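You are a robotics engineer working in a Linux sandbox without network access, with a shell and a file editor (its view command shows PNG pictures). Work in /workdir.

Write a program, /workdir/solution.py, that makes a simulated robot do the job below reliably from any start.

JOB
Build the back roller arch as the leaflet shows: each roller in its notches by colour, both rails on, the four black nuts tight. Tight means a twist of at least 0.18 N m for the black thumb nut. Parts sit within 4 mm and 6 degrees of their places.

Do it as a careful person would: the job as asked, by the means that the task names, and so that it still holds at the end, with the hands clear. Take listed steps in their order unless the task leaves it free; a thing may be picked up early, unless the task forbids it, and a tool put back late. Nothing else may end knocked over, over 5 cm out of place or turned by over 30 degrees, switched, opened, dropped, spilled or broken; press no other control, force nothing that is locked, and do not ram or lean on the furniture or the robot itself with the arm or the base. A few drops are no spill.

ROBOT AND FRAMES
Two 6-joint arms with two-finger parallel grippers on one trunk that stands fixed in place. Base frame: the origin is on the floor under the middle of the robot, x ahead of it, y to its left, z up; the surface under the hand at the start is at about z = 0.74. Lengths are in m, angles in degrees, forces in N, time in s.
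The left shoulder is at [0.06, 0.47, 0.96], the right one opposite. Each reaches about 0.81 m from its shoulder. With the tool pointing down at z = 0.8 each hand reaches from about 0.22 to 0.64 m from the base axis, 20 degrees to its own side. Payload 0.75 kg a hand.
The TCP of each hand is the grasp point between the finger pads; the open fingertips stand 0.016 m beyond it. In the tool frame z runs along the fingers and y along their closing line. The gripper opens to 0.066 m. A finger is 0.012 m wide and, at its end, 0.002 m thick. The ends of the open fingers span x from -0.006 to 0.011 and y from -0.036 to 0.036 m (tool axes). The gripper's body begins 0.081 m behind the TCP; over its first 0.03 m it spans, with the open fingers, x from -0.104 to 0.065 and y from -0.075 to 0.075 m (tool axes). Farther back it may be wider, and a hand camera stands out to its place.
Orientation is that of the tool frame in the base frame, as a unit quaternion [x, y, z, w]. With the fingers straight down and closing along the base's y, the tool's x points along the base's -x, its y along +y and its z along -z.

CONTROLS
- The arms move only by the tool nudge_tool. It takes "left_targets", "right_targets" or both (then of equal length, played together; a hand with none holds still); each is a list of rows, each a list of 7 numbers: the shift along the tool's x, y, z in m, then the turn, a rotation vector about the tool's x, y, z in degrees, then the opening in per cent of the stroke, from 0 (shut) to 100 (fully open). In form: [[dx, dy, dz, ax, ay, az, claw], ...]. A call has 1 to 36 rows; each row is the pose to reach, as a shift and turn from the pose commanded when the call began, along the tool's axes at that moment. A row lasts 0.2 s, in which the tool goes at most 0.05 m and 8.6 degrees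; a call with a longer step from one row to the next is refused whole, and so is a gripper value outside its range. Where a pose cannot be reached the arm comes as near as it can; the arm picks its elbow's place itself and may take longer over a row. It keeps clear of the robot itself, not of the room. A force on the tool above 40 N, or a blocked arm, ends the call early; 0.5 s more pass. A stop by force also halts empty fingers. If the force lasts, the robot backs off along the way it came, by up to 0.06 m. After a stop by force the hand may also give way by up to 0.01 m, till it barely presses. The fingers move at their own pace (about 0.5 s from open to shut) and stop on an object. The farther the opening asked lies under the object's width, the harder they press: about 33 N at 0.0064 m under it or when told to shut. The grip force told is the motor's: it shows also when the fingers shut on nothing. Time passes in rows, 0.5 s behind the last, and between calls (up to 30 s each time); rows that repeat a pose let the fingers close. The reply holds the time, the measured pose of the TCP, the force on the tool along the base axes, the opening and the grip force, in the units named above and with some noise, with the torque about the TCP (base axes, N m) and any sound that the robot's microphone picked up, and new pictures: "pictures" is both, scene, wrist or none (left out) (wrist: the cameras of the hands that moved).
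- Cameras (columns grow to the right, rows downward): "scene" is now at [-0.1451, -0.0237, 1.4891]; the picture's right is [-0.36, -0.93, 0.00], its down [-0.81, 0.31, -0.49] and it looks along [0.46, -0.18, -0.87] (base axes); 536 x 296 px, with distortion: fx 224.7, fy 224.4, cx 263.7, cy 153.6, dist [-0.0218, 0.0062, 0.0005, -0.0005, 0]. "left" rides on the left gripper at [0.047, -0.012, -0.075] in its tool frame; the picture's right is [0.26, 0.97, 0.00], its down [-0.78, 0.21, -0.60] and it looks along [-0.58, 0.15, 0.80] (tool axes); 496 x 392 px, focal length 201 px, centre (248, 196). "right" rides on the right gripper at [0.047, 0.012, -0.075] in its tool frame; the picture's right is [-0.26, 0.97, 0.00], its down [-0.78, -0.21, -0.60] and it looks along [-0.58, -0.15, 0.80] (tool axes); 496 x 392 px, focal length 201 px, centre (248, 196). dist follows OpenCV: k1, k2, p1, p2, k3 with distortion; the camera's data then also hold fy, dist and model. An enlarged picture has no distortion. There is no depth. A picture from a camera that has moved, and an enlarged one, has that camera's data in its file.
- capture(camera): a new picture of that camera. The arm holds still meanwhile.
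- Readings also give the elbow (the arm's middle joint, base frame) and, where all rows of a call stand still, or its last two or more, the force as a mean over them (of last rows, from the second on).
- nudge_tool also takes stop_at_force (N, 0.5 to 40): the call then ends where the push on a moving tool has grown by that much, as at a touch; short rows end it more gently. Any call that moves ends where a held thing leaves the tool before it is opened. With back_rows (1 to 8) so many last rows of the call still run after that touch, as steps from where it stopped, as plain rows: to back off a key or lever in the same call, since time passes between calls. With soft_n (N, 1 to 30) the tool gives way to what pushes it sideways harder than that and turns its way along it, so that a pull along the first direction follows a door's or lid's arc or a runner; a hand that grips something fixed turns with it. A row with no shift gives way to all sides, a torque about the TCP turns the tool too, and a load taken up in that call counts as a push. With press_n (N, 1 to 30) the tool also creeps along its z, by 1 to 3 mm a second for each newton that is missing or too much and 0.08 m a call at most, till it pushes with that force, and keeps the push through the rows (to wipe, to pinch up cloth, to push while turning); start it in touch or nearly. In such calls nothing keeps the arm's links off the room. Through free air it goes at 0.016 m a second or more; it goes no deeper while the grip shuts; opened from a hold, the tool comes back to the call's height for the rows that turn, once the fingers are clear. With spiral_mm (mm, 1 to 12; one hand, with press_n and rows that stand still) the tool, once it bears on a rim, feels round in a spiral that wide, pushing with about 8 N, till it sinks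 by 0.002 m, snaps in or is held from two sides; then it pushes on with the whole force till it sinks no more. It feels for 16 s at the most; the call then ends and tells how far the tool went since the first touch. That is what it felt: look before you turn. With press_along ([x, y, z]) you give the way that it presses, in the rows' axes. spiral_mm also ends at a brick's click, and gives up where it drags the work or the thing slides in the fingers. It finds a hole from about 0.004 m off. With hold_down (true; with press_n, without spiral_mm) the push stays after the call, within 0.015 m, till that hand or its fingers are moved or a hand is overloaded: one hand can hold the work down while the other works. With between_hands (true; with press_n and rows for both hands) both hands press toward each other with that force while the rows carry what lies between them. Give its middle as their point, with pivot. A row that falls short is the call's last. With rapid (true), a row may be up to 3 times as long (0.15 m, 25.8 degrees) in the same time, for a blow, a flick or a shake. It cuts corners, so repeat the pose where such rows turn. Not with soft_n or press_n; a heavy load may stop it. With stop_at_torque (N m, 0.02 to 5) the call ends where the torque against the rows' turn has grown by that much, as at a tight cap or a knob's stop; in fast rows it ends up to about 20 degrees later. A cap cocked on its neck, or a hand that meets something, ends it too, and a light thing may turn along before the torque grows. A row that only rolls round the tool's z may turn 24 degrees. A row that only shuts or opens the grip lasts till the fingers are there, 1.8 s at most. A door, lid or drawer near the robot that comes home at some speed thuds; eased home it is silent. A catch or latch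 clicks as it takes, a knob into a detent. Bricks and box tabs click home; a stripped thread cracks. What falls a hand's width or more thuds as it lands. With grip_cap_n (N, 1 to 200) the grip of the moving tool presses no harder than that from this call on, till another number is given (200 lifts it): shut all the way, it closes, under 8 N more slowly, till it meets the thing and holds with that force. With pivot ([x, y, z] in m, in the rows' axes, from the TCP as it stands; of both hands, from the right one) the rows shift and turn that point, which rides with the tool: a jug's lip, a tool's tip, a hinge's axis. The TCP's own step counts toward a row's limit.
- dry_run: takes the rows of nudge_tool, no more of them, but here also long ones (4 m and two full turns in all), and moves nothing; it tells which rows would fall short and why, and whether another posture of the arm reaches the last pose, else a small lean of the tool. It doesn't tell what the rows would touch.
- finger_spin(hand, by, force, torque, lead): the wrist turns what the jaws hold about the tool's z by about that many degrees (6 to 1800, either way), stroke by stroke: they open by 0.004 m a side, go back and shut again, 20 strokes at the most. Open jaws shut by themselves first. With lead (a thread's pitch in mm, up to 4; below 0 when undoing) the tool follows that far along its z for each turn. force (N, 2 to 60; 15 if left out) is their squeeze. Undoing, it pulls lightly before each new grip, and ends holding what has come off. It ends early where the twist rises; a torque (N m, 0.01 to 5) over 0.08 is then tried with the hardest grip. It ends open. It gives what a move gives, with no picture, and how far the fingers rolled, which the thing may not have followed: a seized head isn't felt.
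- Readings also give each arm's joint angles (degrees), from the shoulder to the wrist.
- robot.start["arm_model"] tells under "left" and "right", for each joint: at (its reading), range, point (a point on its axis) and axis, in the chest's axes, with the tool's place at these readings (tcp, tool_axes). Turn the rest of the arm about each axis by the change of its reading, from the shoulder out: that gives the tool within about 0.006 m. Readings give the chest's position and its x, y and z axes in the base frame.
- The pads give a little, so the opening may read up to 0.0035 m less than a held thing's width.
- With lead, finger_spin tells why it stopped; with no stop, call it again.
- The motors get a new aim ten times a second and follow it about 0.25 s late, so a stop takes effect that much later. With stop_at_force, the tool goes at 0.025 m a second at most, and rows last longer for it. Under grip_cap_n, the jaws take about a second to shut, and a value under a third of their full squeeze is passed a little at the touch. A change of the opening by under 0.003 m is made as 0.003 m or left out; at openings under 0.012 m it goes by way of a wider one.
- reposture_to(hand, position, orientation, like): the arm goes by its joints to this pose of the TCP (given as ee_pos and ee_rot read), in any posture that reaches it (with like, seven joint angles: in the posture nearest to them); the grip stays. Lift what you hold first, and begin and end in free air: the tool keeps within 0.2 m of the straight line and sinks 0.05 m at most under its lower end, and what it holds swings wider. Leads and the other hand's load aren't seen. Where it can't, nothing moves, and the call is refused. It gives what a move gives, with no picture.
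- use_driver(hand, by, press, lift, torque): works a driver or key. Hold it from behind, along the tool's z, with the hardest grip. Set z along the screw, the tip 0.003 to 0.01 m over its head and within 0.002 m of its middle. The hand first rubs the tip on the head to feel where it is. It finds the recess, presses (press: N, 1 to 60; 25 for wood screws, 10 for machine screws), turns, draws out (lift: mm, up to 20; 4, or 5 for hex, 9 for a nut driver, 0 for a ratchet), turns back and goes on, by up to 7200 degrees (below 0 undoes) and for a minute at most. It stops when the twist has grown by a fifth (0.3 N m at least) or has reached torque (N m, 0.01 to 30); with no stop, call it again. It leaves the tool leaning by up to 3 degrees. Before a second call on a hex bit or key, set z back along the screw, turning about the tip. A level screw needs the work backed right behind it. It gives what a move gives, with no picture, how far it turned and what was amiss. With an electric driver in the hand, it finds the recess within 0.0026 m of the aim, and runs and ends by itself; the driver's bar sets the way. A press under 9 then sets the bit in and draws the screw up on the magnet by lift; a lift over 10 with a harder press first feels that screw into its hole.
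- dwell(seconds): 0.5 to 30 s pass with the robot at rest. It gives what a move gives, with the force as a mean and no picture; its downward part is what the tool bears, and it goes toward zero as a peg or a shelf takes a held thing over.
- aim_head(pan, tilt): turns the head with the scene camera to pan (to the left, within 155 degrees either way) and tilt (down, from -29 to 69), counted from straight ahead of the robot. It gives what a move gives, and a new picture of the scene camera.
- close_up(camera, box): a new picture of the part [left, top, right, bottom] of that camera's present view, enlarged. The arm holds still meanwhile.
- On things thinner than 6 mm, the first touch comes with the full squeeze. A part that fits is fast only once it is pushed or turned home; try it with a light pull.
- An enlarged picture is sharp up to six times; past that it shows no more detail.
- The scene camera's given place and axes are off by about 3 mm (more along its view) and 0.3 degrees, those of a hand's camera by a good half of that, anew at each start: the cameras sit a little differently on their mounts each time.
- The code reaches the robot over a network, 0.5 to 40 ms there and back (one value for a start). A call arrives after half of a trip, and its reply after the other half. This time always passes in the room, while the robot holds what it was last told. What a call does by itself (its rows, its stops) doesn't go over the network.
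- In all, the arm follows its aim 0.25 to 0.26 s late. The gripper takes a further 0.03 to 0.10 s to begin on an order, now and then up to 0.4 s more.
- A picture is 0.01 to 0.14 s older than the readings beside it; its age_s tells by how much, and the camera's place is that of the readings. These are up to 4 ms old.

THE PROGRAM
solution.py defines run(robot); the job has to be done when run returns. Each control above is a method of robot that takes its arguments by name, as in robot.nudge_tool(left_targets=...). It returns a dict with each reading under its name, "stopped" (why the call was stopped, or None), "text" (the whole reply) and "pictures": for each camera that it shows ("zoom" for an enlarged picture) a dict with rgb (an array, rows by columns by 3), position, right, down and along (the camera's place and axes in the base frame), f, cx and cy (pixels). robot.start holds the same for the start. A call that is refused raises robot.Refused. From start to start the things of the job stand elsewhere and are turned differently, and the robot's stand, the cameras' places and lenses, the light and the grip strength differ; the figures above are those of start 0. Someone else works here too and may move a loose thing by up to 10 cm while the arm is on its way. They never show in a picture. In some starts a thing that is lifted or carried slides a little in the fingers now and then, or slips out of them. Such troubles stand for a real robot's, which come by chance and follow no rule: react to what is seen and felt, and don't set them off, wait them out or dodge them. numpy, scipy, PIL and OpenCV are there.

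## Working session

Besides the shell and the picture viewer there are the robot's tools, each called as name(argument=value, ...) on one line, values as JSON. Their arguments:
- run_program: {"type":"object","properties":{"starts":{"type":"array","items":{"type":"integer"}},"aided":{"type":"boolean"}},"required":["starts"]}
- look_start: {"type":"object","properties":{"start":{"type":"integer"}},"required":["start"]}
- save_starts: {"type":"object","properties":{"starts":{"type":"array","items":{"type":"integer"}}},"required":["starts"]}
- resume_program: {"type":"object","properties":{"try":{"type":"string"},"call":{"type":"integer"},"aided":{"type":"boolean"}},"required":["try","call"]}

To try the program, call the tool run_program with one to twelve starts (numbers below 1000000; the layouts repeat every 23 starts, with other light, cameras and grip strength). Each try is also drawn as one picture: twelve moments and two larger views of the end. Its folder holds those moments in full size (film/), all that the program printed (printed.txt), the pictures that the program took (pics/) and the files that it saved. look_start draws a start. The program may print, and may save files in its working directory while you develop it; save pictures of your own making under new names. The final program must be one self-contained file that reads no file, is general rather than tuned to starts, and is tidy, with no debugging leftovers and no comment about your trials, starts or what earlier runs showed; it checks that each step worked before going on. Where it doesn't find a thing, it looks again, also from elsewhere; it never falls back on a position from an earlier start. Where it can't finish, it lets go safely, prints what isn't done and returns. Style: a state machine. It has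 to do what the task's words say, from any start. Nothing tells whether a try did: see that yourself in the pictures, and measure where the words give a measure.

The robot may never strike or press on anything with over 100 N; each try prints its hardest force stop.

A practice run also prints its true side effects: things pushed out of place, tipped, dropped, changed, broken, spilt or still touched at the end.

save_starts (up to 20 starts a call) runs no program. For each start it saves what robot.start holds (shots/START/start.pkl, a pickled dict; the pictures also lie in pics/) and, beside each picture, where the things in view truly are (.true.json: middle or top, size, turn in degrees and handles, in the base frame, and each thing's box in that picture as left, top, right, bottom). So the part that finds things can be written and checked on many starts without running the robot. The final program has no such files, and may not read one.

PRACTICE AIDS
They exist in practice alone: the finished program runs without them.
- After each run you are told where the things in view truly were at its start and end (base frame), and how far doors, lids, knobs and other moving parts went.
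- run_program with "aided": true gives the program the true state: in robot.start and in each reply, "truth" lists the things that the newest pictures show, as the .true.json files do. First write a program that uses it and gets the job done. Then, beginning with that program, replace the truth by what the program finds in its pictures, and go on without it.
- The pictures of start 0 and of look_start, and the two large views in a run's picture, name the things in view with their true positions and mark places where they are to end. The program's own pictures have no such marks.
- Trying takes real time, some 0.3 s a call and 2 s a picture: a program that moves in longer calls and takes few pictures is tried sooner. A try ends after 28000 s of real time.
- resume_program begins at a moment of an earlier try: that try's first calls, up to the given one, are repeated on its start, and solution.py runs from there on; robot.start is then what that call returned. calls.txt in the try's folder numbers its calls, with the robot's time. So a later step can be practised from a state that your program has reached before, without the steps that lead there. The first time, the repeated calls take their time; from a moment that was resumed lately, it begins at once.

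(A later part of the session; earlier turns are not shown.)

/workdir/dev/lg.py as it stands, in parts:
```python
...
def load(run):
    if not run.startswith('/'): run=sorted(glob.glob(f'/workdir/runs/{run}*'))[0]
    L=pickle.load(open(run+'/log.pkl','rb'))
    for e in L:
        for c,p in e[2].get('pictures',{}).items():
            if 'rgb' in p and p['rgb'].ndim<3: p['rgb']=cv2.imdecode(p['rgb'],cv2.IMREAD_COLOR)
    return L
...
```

```bash
cd /workdir; cat > dev/p1_kin.py <<'E'
"""Builds the back roller arch: six rollers by colour, two keeper rails, four thumb nuts.

Poses are 4x4 matrices in the base frame; lengths are in m and angles in rad.
"""
import itertools

import cv2
import numpy as np
from scipy.spatial.transform import Rotation

DEG = np.pi / 180
MM = 1e-3
SIDES = {"left": 1.0, "right": -1.0}
TABLE_Z = 0.74


class Trouble(Exception):
    """A step did not work out."""


# ---------------------------------------------------------------- poses

def rot(vector):
    return cv2.Rodrigues(np.asarray(vector, float))[0]


def rotvec(matrix):
    return Rotation.from_matrix(matrix).as_rotvec()


def pose(position=(0, 0, 0), turn=(0, 0, 0)):
    """A pose from a position and a rotation vector or matrix."""
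    out = np.eye(4)
    out[:3, 3] = position
    out[:3, :3] = turn if np.ndim(turn) == 2 else rot(turn)
    return out


def flat(x, y, yaw, z=TABLE_Z):
    return pose((x, y, z), (0, 0, yaw))


def inv(t):
    return pose(-t[:3, :3].T @ t[:3, 3], t[:3, :3].T)


def apply(t, points):
    return np.asarray(points) @ t[:3, :3].T + t[:3, 3]


def shifted(t, shift):
    """The pose moved along the base axes."""
    return pose(shift) @ t


def raised(t, height):
    return shifted(t, (0, 0, height))


def twist(t):
    """Shift and rotation vector of a pose, as six numbers."""
    return np.r_[t[:3, 3], rotvec(t[:3, :3])]


def blend(a, b, share):
    step = twist(inv(a) @ b) * share
    return a @ pose(step[:3], step[3:])


def yaw_of(t):
    return np.arctan2(t[1, 0], t[0, 0])


def wrap(angle, period=2 * np.pi):
    return (angle + period / 2) % period - period / 2


def unit(v):
    v = np.asarray(v, float)
    return v / (np.linalg.norm(v, axis=-1, keepdims=True) + 1e-12)


def apart(a, b):
    return np.linalg.norm(a[:3, 3] - b[:3, 3])


# ---------------------------------------------------------------- kinematics

ELBOW = np.array([0.05955, 0.0, 0.3])
UPPER_ARM, FOREARM, HAND = np.linalg.norm(ELBOW), 0.3, 0.1998
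ELBOW_SET = np.arctan2(ELBOW[0], ELBOW[2])
JOINT_LOW = np.array([-170, -100, 24, -110, 12, -170]) * DEG
JOINT_HIGH = np.array([170, 68.5, 165, 110, 118, 170]) * DEG
DOWN = np.diag([-1.0, 1.0, -1.0])


def shoulder(side):
    return np.array([0.06, 0.47 * SIDES[side], 0.96])


def chain(side, q):
    """The tool's pose and the six joints' axes and places at joint angles q."""
    s = -SIDES[side]
    turned = rot((0, 0, s * q[0]))
    upper = turned @ rot((0, q[1], 0))
    fore = upper @ rot((0, q[2], 0))
    rolled = fore @ rot((0, 0, s * q[3]))
    hand = rolled @ rot((0, q[4], 0)) @ rot((0, 0, s * q[5]))
    elbow = shoulder(side) + upper @ ELBOW
    wrist = elbow + FOREARM * fore[:, 2]
    axes = np.array([s * turned[:, 2], turned[:, 1], turned[:, 1], s * fore[:, 2], rolled[:, 1], s * hand[:, 2]])
    places = np.array([shoulder(side), shoulder(side), elbow, wrist, wrist, wrist])
    return pose(wrist + HAND * hand[:, 2], hand), axes, places


def forward(side, q):
    return chain(side, q)[0]


def inverse(side, tool):
    """Joint angles (elbow up) for a tool pose, or None if the arm is too short."""
    s = -SIDES[side]
    x, y, z = tool[:3, 3] - HAND * tool[:3, 2] - shoulder(side)
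    cosine = (x * x + y * y + z * z - UPPER_ARM ** 2 - FOREARM ** 2) / (2 * UPPER_ARM * FOREARM)
    if abs(cosine) >= 1:
        return None
    bend, turn = np.arccos(cosine), np.arctan2(y, x)
    lean = np.arctan2(np.hypot(x, y), z) - np.arctan2(FOREARM * np.sin(bend), UPPER_ARM + FOREARM * cosine)
    m = (rot((0, 0, turn)) @ rot((0, lean + bend, 0))).T @ tool[:3, :3]
    return np.array([s * turn, lean - ELBOW_SET, bend + ELBOW_SET, s * np.arctan2(m[1, 2], m[0, 2]),
                     np.arccos(np.clip(m[2, 2], -1, 1)), s * np.arctan2(m[2, 1], -m[2, 0])])


def levers(side, q):
    """For each joint, the levers of weights at the elbow, the wrist and the TCP."""
    tool, axes, places = chain(side, q)
    arms = np.array([places[2], places[3], tool[:3, 3]])[None] - places[:, None]
    out = (np.cross(arms, (0, 0, -1.0)) * axes[:, None]).sum(-1)
    out[3:, 0] = 0
    return out


def read_joints(side, reply):
    """The joint angles, made finer than their readings with the places of the elbow and the TCP."""
    q = np.delete(reply[side + "_joint angles"], 2) * DEG
    tool, axes, places = chain(side, q)
    told = Rotation.from_quat(reply[side + "_ee_rot"]).as_matrix()
    at_elbow = np.cross(axes, places[2] - places).T * [1, 1, 0, 0, 0, 0]
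    slopes = np.vstack([np.cross(axes, tool[:3, 3] - places).T * 6, at_elbow * 6, axes.T * 0.7, np.eye(6)])
    misses = np.r_[(reply[side + "_ee_pos"] - tool[:3, 3]) * 6, (reply[side + "_elbow"] - places[2]) * 6,
                   rotvec(told @ tool[:3, :3].T) * 0.7, np.zeros(6)]
    return q + np.linalg.lstsq(slopes, misses, rcond=None)[0]
E
cat > dev/devlog.py <<'E'


# ---------------------------------------------------------------- DEV ONLY
import pickle, time, traceback
np.set_printoptions(precision=4, suppress=True, linewidth=200)
class Log:
    def __init__(s,robot):
        s.robot=robot; s.start=robot.start; s.Refused=robot.Refused; s.log=[('start',{},s.strip(robot.start))]; s.n=0; s.notes=[]; s.last=robot.start; s.t=0
    def strip(s,r):
        r=dict(r); r['pictures']={c:{k:(v if k!='rgb' else cv2.imencode('.png',v)[1]) for k,v in p.items()} for c,p in (r.get('pictures') or {}).items()}; return r
    def __getattr__(s,name):
        def f(**kw):
            r=getattr(s.robot,name)(**kw); s.n+=1; s.last=r; s.t=r.get('t',s.t)
            s.log.append((name,kw,s.strip(r))); return r
        return f
    def save(s): pickle.dump(s.log,open('log.pkl','wb')); pickle.dump(s.notes,open('notes.pkl','wb'))
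LOG=None
def truth(name,r=None): return [t for t in (r or LOG.last).get('truth',[]) if name in t['name']]
def run(robot):
    global LOG
    LOG=robot=Log(robot)
    try: main(robot)
    finally: robot.save()
E
cat > dev/e4.py <<'E'
def main(robot):
    rng=np.random.default_rng(int(robot.start['left_ee_pos'][2]*1e4))
    aim={}
    for side in SIDES:
        r=robot.reposture_to(hand=side,position=[.3,.35*SIDES[side],1.0],orientation=[0,1,0,0]); aim[side]=inverse(side,pose([.3,.35*SIDES[side],1.0],DOWN))
    def go(side,q,hold,n=None):
        a=aim[side]; n=n or int(np.ceil(np.abs(q-a).max()/(3.5*DEG)))
        while n>33: go(side,(a+q)/2,0); return go(side,q,hold)
        A=inv(forward(side,a)); rows=[]
        for k in range(1,n+1):
            t=twist(A@forward(side,a+(q-a)*k/n)); rows.append([*map(float,t[:3]),*map(float,t[3:]/DEG),100])
        aim[side]=q
        return robot.nudge_tool(**{side+'_targets':rows+[rows[-1]]*hold},pictures='none')
    for side in SIDES:
        home=aim[side]
        for k in range(14):
            while 1:
                p=np.array([rng.uniform(.33,.64),SIDES[side]*rng.uniform(-.02,.4),rng.uniform(.88,.95)])
                d=unit((p-shoulder(side))*[1,1,0]);t=rng.uniform(-5,40)*DEG*(k%2)
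                T=pose(p,rot(np.cross([0,0,-1],d)*t+rng.normal(size=3)*.1)@rot([0,0,-SIDES[side]*rng.uniform(-30,100)*DEG])@DOWN)
                q=inverse(side,T)
                if q is not None and (q>JOINT_LOW+.08).all() and (q<JOINT_HIGH-.08).all(): break
            go(side,q,2)
            for j in range(4):
                s=rng.choice([-1,1],6)*np.array([.6,1.5,1.2,.7,.8,.7])*DEG*rng.uniform(1,1.5)
                for sg in (1,-1):
                    r=go(side,q+sg*s,2,n=2); LOG.notes.append((side,aim[side],sg*np.sign(s),read_joints(side,r),r[side+'_contact_force']))
                r=robot.dwell(seconds=.5); LOG.notes[-1]+=(read_joints(side,r),)
        go(side,home,0)
E
cat dev/p1_kin.py dev/devlog.py dev/e4.py > solution.py
```

```text
(no output)
```

run_program(starts=[3,40,101])

```text
start 3: the program ran to its end; ended at 534 s after 369 calls; force stops 0; side effects: none; picture: runs/008_start3/film.png
truly, at the start (base frame, m): roller frame middle [0.555, -0.006, 0.771], turned -88.0 degrees; beige roller middle [0.397, 0.03, 0.768], turned -91.0 degrees; teal roller middle [0.394, -0.138, 0.768], turned -91.0 degrees; black roller middle [0.399, 0.142, 0.768], turned -91.0 degrees; black roller middle [0.395, -0.082, 0.768], turned -91.0 degrees; teal roller middle [0.398, 0.086, 0.768], turned -91.0 degrees; beige roller middle [0.396, -0.026, 0.768], turned -91.0 degrees; curved keeper rail middle [0.514, 0.205, 0.765], turned -1.0 degrees; curved keeper rail middle [0.483, -0.218, 0.765], turned 0.0 degrees; black thumb nut middle [0.496, 0.257, 0.747], turned 113.0 degrees; black thumb nut middle [0.608, 0.25, 0.747], turned 99.0 degrees; black thumb nut middle [0.464, -0.295, 0.747], turned -173.0 degrees; black thumb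 nut middle [0.649, -0.263, 0.747], turned 144.0 degrees; ribbed roller rest middle [0.397, 0.002, 0.745], turned -91.0 degrees; blue plug middle [0.335, -0.418, 0.747], turned -90.0 degrees; yellow plug middle [0.37, -0.418, 0.747], turned -90.0 degrees
truly, at the end (base frame, m): roller frame middle [0.555, -0.006, 0.771], turned -88.0 degrees; beige roller middle [0.397, 0.03, 0.768], turned -91.0 degrees; teal roller middle [0.394, -0.138, 0.768], turned -91.0 degrees; black roller middle [0.399, 0.142, 0.768], turned -91.0 degrees; black roller middle [0.395, -0.082, 0.768], turned -91.0 degrees; teal roller middle [0.398, 0.086, 0.768], turned -91.0 degrees; beige roller middle [0.396, -0.026, 0.768], turned -91.0 degrees; curved keeper rail middle [0.514, 0.205, 0.765], turned -1.0 degrees; curved keeper rail middle [0.483, -0.218, 0.765], turned 0.0 degrees; black thumb nut middle [0.496, 0.257, 0.747], turned 113.0 degrees; black thumb nut middle [0.608, 0.25, 0.747], turned 99.0 degrees; black thumb nut middle [0.464, -0.295, 0.747], turned -173.0 degrees; black thumb nut middle [0.649, -0.263, 0.747], turned 144.0 degrees; blue plug middle [0.335, -0.418, 0.747], turned -90.0 degrees; yellow plug middle [0.37, -0.418, 0.747], turned -90.0 degrees; green plug middle [0.405, -0.418, 0.747], turned -90.0 degrees

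start 40: the program ran to its end; ended at 535 s after 369 calls; force stops 0; side effects: none; picture: runs/008_start40/film.png
truly, at the start (base frame, m): roller frame middle [0.609, 0.081, 0.771], turned -86.0 degrees; beige roller middle [0.438, 0.124, 0.768], turned -93.0 degrees; teal roller middle [0.43, -0.043, 0.768], turned -93.0 degrees; black roller middle [0.443, 0.236, 0.768], turned -93.0 degrees; black roller middle [0.432, 0.013, 0.768], turned -93.0 degrees; teal roller middle [0.44, 0.18, 0.768], turned -93.0 degrees; beige roller middle [0.435, 0.069, 0.768], turned -93.0 degrees; curved keeper rail middle [0.556, 0.319, 0.765], turned -1.0 degrees; curved keeper rail middle [0.607, -0.148, 0.765], turned -4.0 degrees; black thumb nut middle [0.606, 0.37, 0.747], turned 24.0 degrees; black thumb nut middle [0.679, 0.362, 0.747], turned -88.0 degrees; black thumb nut middle [0.447, -0.206, 0.747], turned 62.0 degrees; black thumb nut middle [0.725, -0.235, 0.747], turned -85.0 degrees; ribbed roller rest middle [0.436, 0.097, 0.745], turned -93.0 degrees; blue plug middle [0.385, -0.318, 0.747], turned -90.0 degrees; yellow plug middle [0.42, -0.318, 0.747], turned -90.0 degrees
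truly, at the end (base frame, m): roller frame middle [0.609, 0.081, 0.771], turned -86.0 degrees; beige roller middle [0.438, 0.124, 0.768], turned -93.0 degrees; teal roller middle [0.43, -0.043, 0.768], turned -93.0 degrees; black roller middle [0.443, 0.236, 0.768], turned -93.0 degrees; black roller middle [0.432, 0.013, 0.768], turned -93.0 degrees; teal roller middle [0.44, 0.18, 0.768], turned -93.0 degrees; beige roller middle [0.435, 0.069, 0.768], turned -93.0 degrees; curved keeper rail middle [0.556, 0.319, 0.765], turned -1.0 degrees; curved keeper rail middle [0.607, -0.148, 0.765], turned -4.0 degrees; black thumb nut middle [0.606, 0.37, 0.747], turned 24.0 degrees; black thumb nut middle [0.679, 0.362, 0.747], turned -88.0 degrees; black thumb nut middle [0.447, -0.206, 0.747], turned 62.0 degrees; black thumb nut middle [0.725, -0.235, 0.747], turned -85.0 degrees; blue plug middle [0.385, -0.318, 0.747], turned -90.0 degrees; yellow plug middle [0.42, -0.318, 0.747], turned -90.0 degrees; green plug middle [0.455, -0.318, 0.747], turned -90.0 degrees

start 101: the program ran to its end; ended at 560 s after 370 calls; force stops 0; side effects: none; picture: runs/008_start101/film.png
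truly, at the start (base frame, m): roller frame middle [0.617, -0.132, 0.771], turned -90.0 degrees; beige roller middle [0.434, -0.075, 0.768], turned -87.0 degrees; teal roller middle [0.443, -0.242, 0.768], turned -87.0 degrees; black roller middle [0.428, 0.037, 0.768], turned -87.0 degrees; black roller middle [0.44, -0.186, 0.768], turned -87.0 degrees; teal roller middle [0.431, -0.019, 0.768], turned -87.0 degrees; beige roller middle [0.437, -0.131, 0.768], turned -87.0 degrees; curved keeper rail middle [0.561, 0.112, 0.765], turned 1.0 degrees; curved keeper rail middle [0.549, -0.341, 0.765], turned 1.0 degrees; black thumb nut middle [0.488, 0.159, 0.747], turned -107.0 degrees; black thumb nut middle [0.562, 0.164, 0.747], turned 110.0 degrees; black thumb nut middle [0.481, -0.395, 0.747], turned 151.0 degrees; black thumb nut middle [0.651, -0.398, 0.747], turned 140.0 degrees; ribbed roller rest middle [0.435, -0.103, 0.745], turned -87.0 degrees; blue plug middle [0.385, -0.518, 0.747], turned -90.0 degrees; yellow plug middle [0.42, -0.518, 0.747], turned -90.0 degrees
truly, at the end (base frame, m): roller frame middle [0.617, -0.132, 0.771], turned -90.0 degrees; beige roller middle [0.434, -0.075, 0.768], turned -87.0 degrees; teal roller middle [0.443, -0.242, 0.768], turned -87.0 degrees; black roller middle [0.428, 0.037, 0.768], turned -87.0 degrees; black roller middle [0.44, -0.186, 0.768], turned -87.0 degrees; teal roller middle [0.431, -0.019, 0.768], turned -87.0 degrees; beige roller middle [0.437, -0.131, 0.768], turned -87.0 degrees; curved keeper rail middle [0.561, 0.112, 0.765], turned 1.0 degrees; curved keeper rail middle [0.549, -0.341, 0.765], turned 1.0 degrees; black thumb nut middle [0.488, 0.159, 0.747], turned -107.0 degrees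; black thumb nut middle [0.562, 0.164, 0.747], turned 110.0 degrees; black thumb nut middle [0.481, -0.395, 0.747], turned 151.0 degrees; black thumb nut middle [0.651, -0.398, 0.747], turned 140.0 degrees; blue plug middle [0.385, -0.518, 0.747], turned -90.0 degrees; yellow plug middle [0.42, -0.518, 0.747], turned -90.0 degrees; green plug middle [0.455, -0.518, 0.747], turned -90.0 degrees
```

```bash
cd /workdir/dev; cat > an4.py <<'E'
from p1_kin import *
import glob,pickle
np.set_printoptions(precision=3,suppress=True,linewidth=200)
ALL=[]
for run in sorted(glob.glob('/workdir/runs/008*')):
    N=pickle.load(open(run+'/notes.pkl','rb'))
    for side in SIDES:
        rows=[(n[1],n[2],n[3],n[5] if len(n)>5 else None) for k,n in enumerate(N) if n[0]==side and k%2==1]
        ALL.append((run[-8:],side,rows))
def fit(rows,side,j,show):
    Lv=np.array([levers(s,q)[j] for s,(a,d,q,_) in zip(side,rows)]);d=np.array([r[1][j] for r in rows]);y=np.array([(r[0]-r[2])[j] for r in rows])/DEG
    A=np.c_[Lv,np.ones(len(y)),d];x=np.linalg.lstsq(A,y,rcond=1e-6)[0]
    for it in range(3):
        g=np.abs(Lv@x[:3]);A=np.c_[Lv,np.ones(len(y)),d,d*g];x=np.linalg.lstsq(A,y,rcond=1e-6)[0]
    cr=np.mean([(r[3]-r[2])[j]*r[1][j] for r in rows])/DEG
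    print(show,j,x,'rms',np.std(y-A@x).round(3),'creep/s',cr.round(3))
for j in range(6):
    for run,side,rows in ALL: fit(rows,[side]*len(rows),j,run+' '+side.ljust(5))
    fit(sum([r for _,_,r in ALL],[]),sum([[s]*len(r) for _,s,r in ALL],[]),j,'ALL           ')
E
python3 an4.py
```

```text
start101 left  0 [ 0.     0.    -0.    -0.02   0.116  0.   ] rms 0.12 creep/s 0.006
start101 right 0 [ 0.     0.     0.    -0.008  0.032  0.   ] rms 0.111 creep/s -0.001
8_start3 left  0 [ 0.     0.    -0.     0.001  0.068  0.   ] rms 0.08 creep/s 0.005
8_start3 right 0 [0.    0.    0.    0.008 0.077 0.   ] rms 0.093 creep/s 0.003
_start40 left  0 [ 0.     0.     0.    -0.033  0.115  0.   ] rms 0.096 creep/s 0.003
_start40 right 0 [ 0.    -0.     0.     0.013  0.079  0.   ] rms 0.094 creep/s 0.002
ALL            0 [ 0.    -0.     0.    -0.008  0.082  0.   ] rms 0.105 creep/s 0.003
start101 left  1 [-9.009  5.594 -0.474 -1.775  0.834 -0.131] rms 0.204 creep/s 0.024
start101 right 1 [-4.741  1.465  0.466 -1.052  0.893 -0.695] rms 0.184 creep/s 0.024
8_start3 left  1 [-8.491  3.585  0.209 -1.351  1.002 -0.69 ] rms 0.18 creep/s 0.027
8_start3 right 1 [-0.6   -0.76  -1.41   0.059 -0.17   0.874] rms 0.143 creep/s 0.022
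_start40 left  1 [-2.805 -0.287 -0.033 -0.359  0.527  0.395] rms 0.116 creep/s 0.027
_start40 right 1 [-0.883 -0.982 -0.883 -0.103  0.071  0.693] rms 0.172 creep/s 0.024
ALL            1 [-2.17  -0.072 -0.831 -0.245  0.233  0.676] rms 0.174 creep/s 0.025
start101 left  2 [ 0.    -3.667  1.106  0.19   0.764 -0.479] rms 0.32 creep/s 0.048
start101 right 2 [ 0.    -1.075 -1.163  0.097  1.341 -1.548] rms 0.343 creep/s 0.036
8_start3 left  2 [ 0.     1.515 -0.291 -0.701  0.512 -0.495] rms 0.344 creep/s 0.043
8_start3 right 2 [ 0.    -1.131 -0.2   -0.058 -0.662  2.533] rms 0.227 creep/s 0.033
_start40 left  2 [ 0.    -1.209 -1.036  0.148  0.23   0.335] rms 0.193 creep/s 0.046
_start40 right 2 [ 0.     1.698 -0.217 -0.836  2.472 -4.496] rms 0.373 creep/s 0.023
ALL            2 [ 0.    -0.262 -0.236 -0.316  0.804 -3.009] rms 0.33 creep/s 0.038
start101 left  3 [ 0.     0.    -1.338 -0.051  0.158 -0.634] rms 0.156 creep/s 0.001
start101 right 3 [ 0.     0.    -1.333 -0.018  0.139 -0.163] rms 0.214 creep/s 0.006
8_start3 left  3 [ 0.    -0.    -3.629 -0.036  0.077  0.653] rms 0.192 creep/s 0.006
8_start3 right 3 [ 0.     0.    -2.76   0.018  0.032  0.584] rms 0.173 creep/s 0.006
_start40 left  3 [ 0.    -0.    -1.423  0.048  0.081  0.833] rms 0.165 creep/s 0.005
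_start40 right 3 [ 0.     0.    -2.96  -0.049  0.108  0.242] rms 0.132 creep/s 0.005
ALL            3 [ 0.    -0.    -1.98  -0.013  0.099  0.434] rms 0.182 creep/s 0.005
start101 left  4 [ 0.    -0.    -2.084  0.025  0.152  0.052] rms 0.255 creep/s 0.001
start101 right 4 [ 0.    -0.    -0.165  0.013  0.178 -3.979] rms 0.258 creep/s 0.024
8_start3 left  4 [ 0.     0.    -1.492 -0.022  0.237 -0.486] rms 0.243 creep/s 0.015
8_start3 right 4 [ 0.    -0.    -1.208 -0.043  0.203 -0.344] rms 0.203 creep/s 0.015
_start40 left  4 [ 0.    -0.    -1.072 -0.024  0.165  0.955] rms 0.186 creep/s 0.012
_start40 right 4 [ 0.    -0.    -0.821  0.003  0.208 -0.468] rms 0.244 creep/s 0.009
ALL            4 [ 0.     0.    -1.178 -0.013  0.193 -0.132] rms 0.237 creep/s 0.013
start101 left  5 [ 0.    -0.    -0.     0.048  0.147 -0.   ] rms 0.197 creep/s 0.006
start101 right 5 [ 0.    -0.     0.     0.035  0.092 -0.   ] rms 0.268 creep/s 0.005
8_start3 left  5 [ 0.    -0.     0.     0.089  0.187  0.   ] rms 0.227 creep/s 0.005
8_start3 right 5 [ 0.    -0.     0.    -0.016  0.1    0.   ] rms 0.183 creep/s -0.0
_start40 left  5 [ 0.     0.     0.    -0.005  0.102  0.   ] rms 0.192 creep/s 0.004
_start40 right 5 [0.    0.    0.    0.065 0.169 0.   ] rms 0.144 creep/s 0.0
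ALL            5 [ 0.    -0.     0.     0.038  0.135 -0.   ] rms 0.212 creep/s 0.003
```

```bash
cd /workdir && ls -la . dev runs && cat dev/p1_kin.py && cat dev/devlog.py && cat dev/lg.py
```

```text
.:
total 48
drwxr-xr-x  8 agent agent 4096 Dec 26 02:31 .
drwxr-xr-x 22 root  root  4096 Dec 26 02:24 ..
drwxr-xr-x  2 agent agent 4096 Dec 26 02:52 dev
-rw-r--r--  1 agent agent  658 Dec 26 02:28 mont.py
drwxr-xr-x  2 agent agent 4096 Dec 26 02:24 pics
drwxr-xr-x 12 agent agent 4096 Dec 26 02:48 runs
drwxr-xr-x 25 agent agent 4096 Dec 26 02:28 shots
-rw-r--r--  1 agent agent 7574 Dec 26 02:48 solution.py
drwxr-xr-x  3 agent agent 4096 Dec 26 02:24 start0
-rw-r--r--  1 agent agent  936 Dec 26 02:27 tab.py
drwxr-xr-x  2 agent agent 4096 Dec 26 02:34 v

dev:
total 82136
drwxr-xr-x 2 agent agent     4096 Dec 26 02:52 .
drwxr-xr-x 8 agent agent     4096 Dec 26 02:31 ..
-rw-r--r-- 1 agent agent     1682 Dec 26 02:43 an3.py
-rw-r--r-- 1 agent agent     1075 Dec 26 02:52 an4.py
-rw-r--r-- 1 agent agent     3152 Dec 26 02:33 base0.py
-rw-r--r-- 1 agent agent     1066 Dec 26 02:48 devlog.py
-rw-r--r-- 1 agent agent      995 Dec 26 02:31 e1.py
-rw-r--r-- 1 agent agent     1830 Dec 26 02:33 e2.py
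-rw-r--r-- 1 agent agent      933 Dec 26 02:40 e3.py
-rw-r--r-- 1 agent agent     1704 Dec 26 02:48 e4.py
-rw-r--r-- 1 agent agent 84014604 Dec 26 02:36 fit1.pkl
-rw-r--r-- 1 agent agent      745 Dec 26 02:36 fit1.py
-rw-r--r-- 1 agent agent     1895 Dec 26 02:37 fit2.py
-rw-r--r-- 1 agent agent     5395 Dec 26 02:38 fit3.py
-rw-r--r-- 1 agent agent     9377 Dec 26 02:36 geo0.py
-rw-r--r-- 1 agent agent     1078 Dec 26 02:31 kin_test.py
-rw-r--r-- 1 agent agent     1167 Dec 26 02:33 lg.py
-rw-r--r-- 1 agent agent     4804 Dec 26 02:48 p1_kin.py

runs:
total 48
drwxr-xr-x 12 agent agent 4096 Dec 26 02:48 .
drwxr-xr-x  8 agent agent 4096 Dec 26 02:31 ..
drwxr-xr-x  3 agent agent 4096 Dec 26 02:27 002_start1
drwxr-xr-x  4 agent agent 4096 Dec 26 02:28 004_start0
drwxr-xr-x  4 agent agent 4096 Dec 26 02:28 004_start1
drwxr-xr-x  4 agent agent 4096 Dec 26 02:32 005_start0
drwxr-xr-x  4 agent agent 4096 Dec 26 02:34 006_start0
drwxr-xr-x  4 agent agent 4096 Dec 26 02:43 007_start0
drwxr-xr-x  4 agent agent 4096 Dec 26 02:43 007_start5
drwxr-xr-x  4 agent agent 4096 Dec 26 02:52 008_start101
drwxr-xr-x  4 agent agent 4096 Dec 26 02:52 008_start3
drwxr-xr-x  4 agent agent 4096 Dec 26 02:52 008_start40
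"""Builds the back roller arch: six rollers by colour, two keeper rails, four thumb nuts.

Poses are 4x4 matrices in the base frame; lengths are in m and angles in rad.
"""
import itertools

import cv2
import numpy as np
from scipy.spatial.transform import Rotation

DEG = np.pi / 180
MM = 1e-3
SIDES = {"left": 1.0, "right": -1.0}
TABLE_Z = 0.74


class Trouble(Exception):
    """A step did not work out."""


# ---------------------------------------------------------------- poses

def rot(vector):
    return cv2.Rodrigues(np.asarray(vector, float))[0]


def rotvec(matrix):
    return Rotation.from_matrix(matrix).as_rotvec()


def pose(position=(0, 0, 0), turn=(0, 0, 0)):
    """A pose from a position and a rotation vector or matrix."""
    out = np.eye(4)
    out[:3, 3] = position
    out[:3, :3] = turn if np.ndim(turn) == 2 else rot(turn)
    return out


def flat(x, y, yaw, z=TABLE_Z):
    return pose((x, y, z), (0, 0, yaw))


def inv(t):
    return pose(-t[:3, :3].T @ t[:3, 3], t[:3, :3].T)


def apply(t, points):
    return np.asarray(points) @ t[:3, :3].T + t[:3, 3]


def shifted(t, shift):
    """The pose moved along the base axes."""
    return pose(shift) @ t


def raised(t, height):
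    return shifted(t, (0, 0, height))


def twist(t):
    """Shift and rotation vector of a pose, as six numbers."""
    return np.r_[t[:3, 3], rotvec(t[:3, :3])]


def blend(a, b, share):
    step = twist(inv(a) @ b) * share
    return a @ pose(step[:3], step[3:])


def yaw_of(t):
    return np.arctan2(t[1, 0], t[0, 0])


def wrap(angle, period=2 * np.pi):
    return (angle + period / 2) % period - period / 2


def unit(v):
    v = np.asarray(v, float)
    return v / (np.linalg.norm(v, axis=-1, keepdims=True) + 1e-12)


def apart(a, b):
    return np.linalg.norm(a[:3, 3] - b[:3, 3])


# ---------------------------------------------------------------- kinematics

ELBOW = np.array([0.05955, 0.0, 0.3])
UPPER_ARM, FOREARM, HAND = np.linalg.norm(ELBOW), 0.3, 0.1998
ELBOW_SET = np.arctan2(ELBOW[0], ELBOW[2])
JOINT_LOW = np.array([-170, -100, 24, -110, 12, -170]) * DEG
JOINT_HIGH = np.array([170, 68.5, 165, 110, 118, 170]) * DEG
DOWN = np.diag([-1.0, 1.0, -1.0])


def shoulder(side):
    return np.array([0.06, 0.47 * SIDES[side], 0.96])


def chain(side, q):
    """The tool's pose and the six joints' axes and places at joint angles q."""
    s = -SIDES[side]
    turned = rot((0, 0, s * q[0]))
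    upper = turned @ rot((0, q[1], 0))
    fore = upper @ rot((0, q[2], 0))
    rolled = fore @ rot((0, 0, s * q[3]))
    hand = rolled @ rot((0, q[4], 0)) @ rot((0, 0, s * q[5]))
    elbow = shoulder(side) + upper @ ELBOW
    wrist = elbow + FOREARM * fore[:, 2]
    axes = np.array([s * turned[:, 2], turned[:, 1], turned[:, 1], s * fore[:, 2], rolled[:, 1], s * hand[:, 2]])
    places = np.array([shoulder(side), shoulder(side), elbow, wrist, wrist, wrist])
    return pose(wrist + HAND * hand[:, 2], hand), axes, places


def forward(side, q):
    return chain(side, q)[0]


def inverse(side, tool):
    """Joint angles (elbow up) for a tool pose, or None if the arm is too short."""
    s = -SIDES[side]
    x, y, z = tool[:3, 3] - HAND * tool[:3, 2] - shoulder(side)
    cosine = (x * x + y * y + z * z - UPPER_ARM ** 2 - FOREARM ** 2) / (2 * UPPER_ARM * FOREARM)
    if abs(cosine) >= 1:
        return None
    bend, turn = np.arccos(cosine), np.arctan2(y, x)
    lean = np.arctan2(np.hypot(x, y), z) - np.arctan2(FOREARM * np.sin(bend), UPPER_ARM + FOREARM * cosine)
    m = (rot((0, 0, turn)) @ rot((0, lean + bend, 0))).T @ tool[:3, :3]
    return np.array([s * turn, lean - ELBOW_SET, bend + ELBOW_SET, s * np.arctan2(m[1, 2], m[0, 2]),
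                     np.arccos(np.clip(m[2, 2], -1, 1)), s * np.arctan2(m[2, 1], -m[2, 0])])


def levers(side, q):
    """For each joint, the levers of weights at the elbow, the wrist and the TCP."""
    tool, axes, places = chain(side, q)
    arms = np.array([places[2], places[3], tool[:3, 3]])[None] - places[:, None]
    out = (np.cross(arms, (0, 0, -1.0)) * axes[:, None]).sum(-1)
    out[3:, 0] = 0
    return out


def read_joints(side, reply):
    """The joint angles, made finer than their readings with the places of the elbow and the TCP."""
    q = np.delete(reply[side + "_joint angles"], 2) * DEG
    tool, axes, places = chain(side, q)
    told = Rotation.from_quat(reply[side + "_ee_rot"]).as_matrix()
    at_elbow = np.cross(axes, places[2] - places).T * [1, 1, 0, 0, 0, 0]
    slopes = np.vstack([np.cross(axes, tool[:3, 3] - places).T * 6, at_elbow * 6, axes.T * 0.7, np.eye(6)])
    misses = np.r_[(reply[side + "_ee_pos"] - tool[:3, 3]) * 6, (reply[side + "_elbow"] - places[2]) * 6,
                   rotvec(told @ tool[:3, :3].T) * 0.7, np.zeros(6)]
    return q + np.linalg.lstsq(slopes, misses, rcond=None)[0]


# ---------------------------------------------------------------- DEV ONLY
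import pickle, time, traceback
np.set_printoptions(precision=4, suppress=True, linewidth=200)
class Log:
    def __init__(s,robot):
        s.robot=robot; s.start=robot.start; s.Refused=robot.Refused; s.log=[('start',{},s.strip(robot.start))]; s.n=0; s.notes=[]; s.last=robot.start; s.t=0
    def strip(s,r):
        r=dict(r); r['pictures']={c:{k:(v if k!='rgb' else cv2.imencode('.png',v)[1]) for k,v in p.items()} for c,p in (r.get('pictures') or {}).items()}; return r
    def __getattr__(s,name):
        def f(**kw):
            r=getattr(s.robot,name)(**kw); s.n+=1; s.last=r; s.t=r.get('t',s.t)
            s.log.append((name,kw,s.strip(r))); return r
        return f
    def save(s): pickle.dump(s.log,open('log.pkl','wb')); pickle.dump(s.notes,open('notes.pkl','wb'))
LOG=None
def truth(name,r=None): return [t for t in (r or LOG.last).get('truth',[]) if name in t['name']]
def run(robot):
    global LOG
    LOG=robot=Log(robot)
    try: main(robot)
    finally: robot.save()
import pickle,cv2,numpy as np,glob
def load(run):
    if not run.startswith('/'): run=sorted(glob.glob(f'/workdir/runs/{run}*'))[0]
    L=pickle.load(open(run+'/log.pkl','rb'))
    for e in L:
        for c,p in e[2].get('pictures',{}).items():
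            if 'rgb' in p and p['rgb'].ndim<3: p['rgb']=cv2.imdecode(p['rgb'],cv2.IMREAD_COLOR)
    return L
def pic(L,i): return list(L[i][2]['pictures'].values())[0]
def mont(ims,cols,out='/workdir/v/a.png',sc=1,labels=None):
    o=[]
    for k,im in enumerate(ims):
        im=np.ascontiguousarray(im[...,::-1])
        if sc!=1: im=cv2.resize(im,None,fx=sc,fy=sc,interpolation=cv2.INTER_CUBIC if sc>1 else cv2.INTER_AREA)
        if labels is not None: cv2.putText(im,str(labels[k]),(3,14),cv2.FONT_HERSHEY_SIMPLEX,0.5,(0,255,255),1)
        o.append(im)
    h=max(i.shape[0] for i in o); w=max(i.shape[1] for i in o)
    rows=(len(o)+cols-1)//cols
    M=np.zeros((rows*h,cols*w,3),np.uint8)
    for k,i in enumerate(o): M[k//cols*h:k//cols*h+i.shape[0],k%cols*w:k%cols*w+i.shape[1]]=i
    cv2.imwrite(out,M)
def show(L,idx,cols=4,sc=1,out='/workdir/v/a.png'):
    mont([pic(L,i)['rgb'] for i in idx],cols,out,sc,idx)
```

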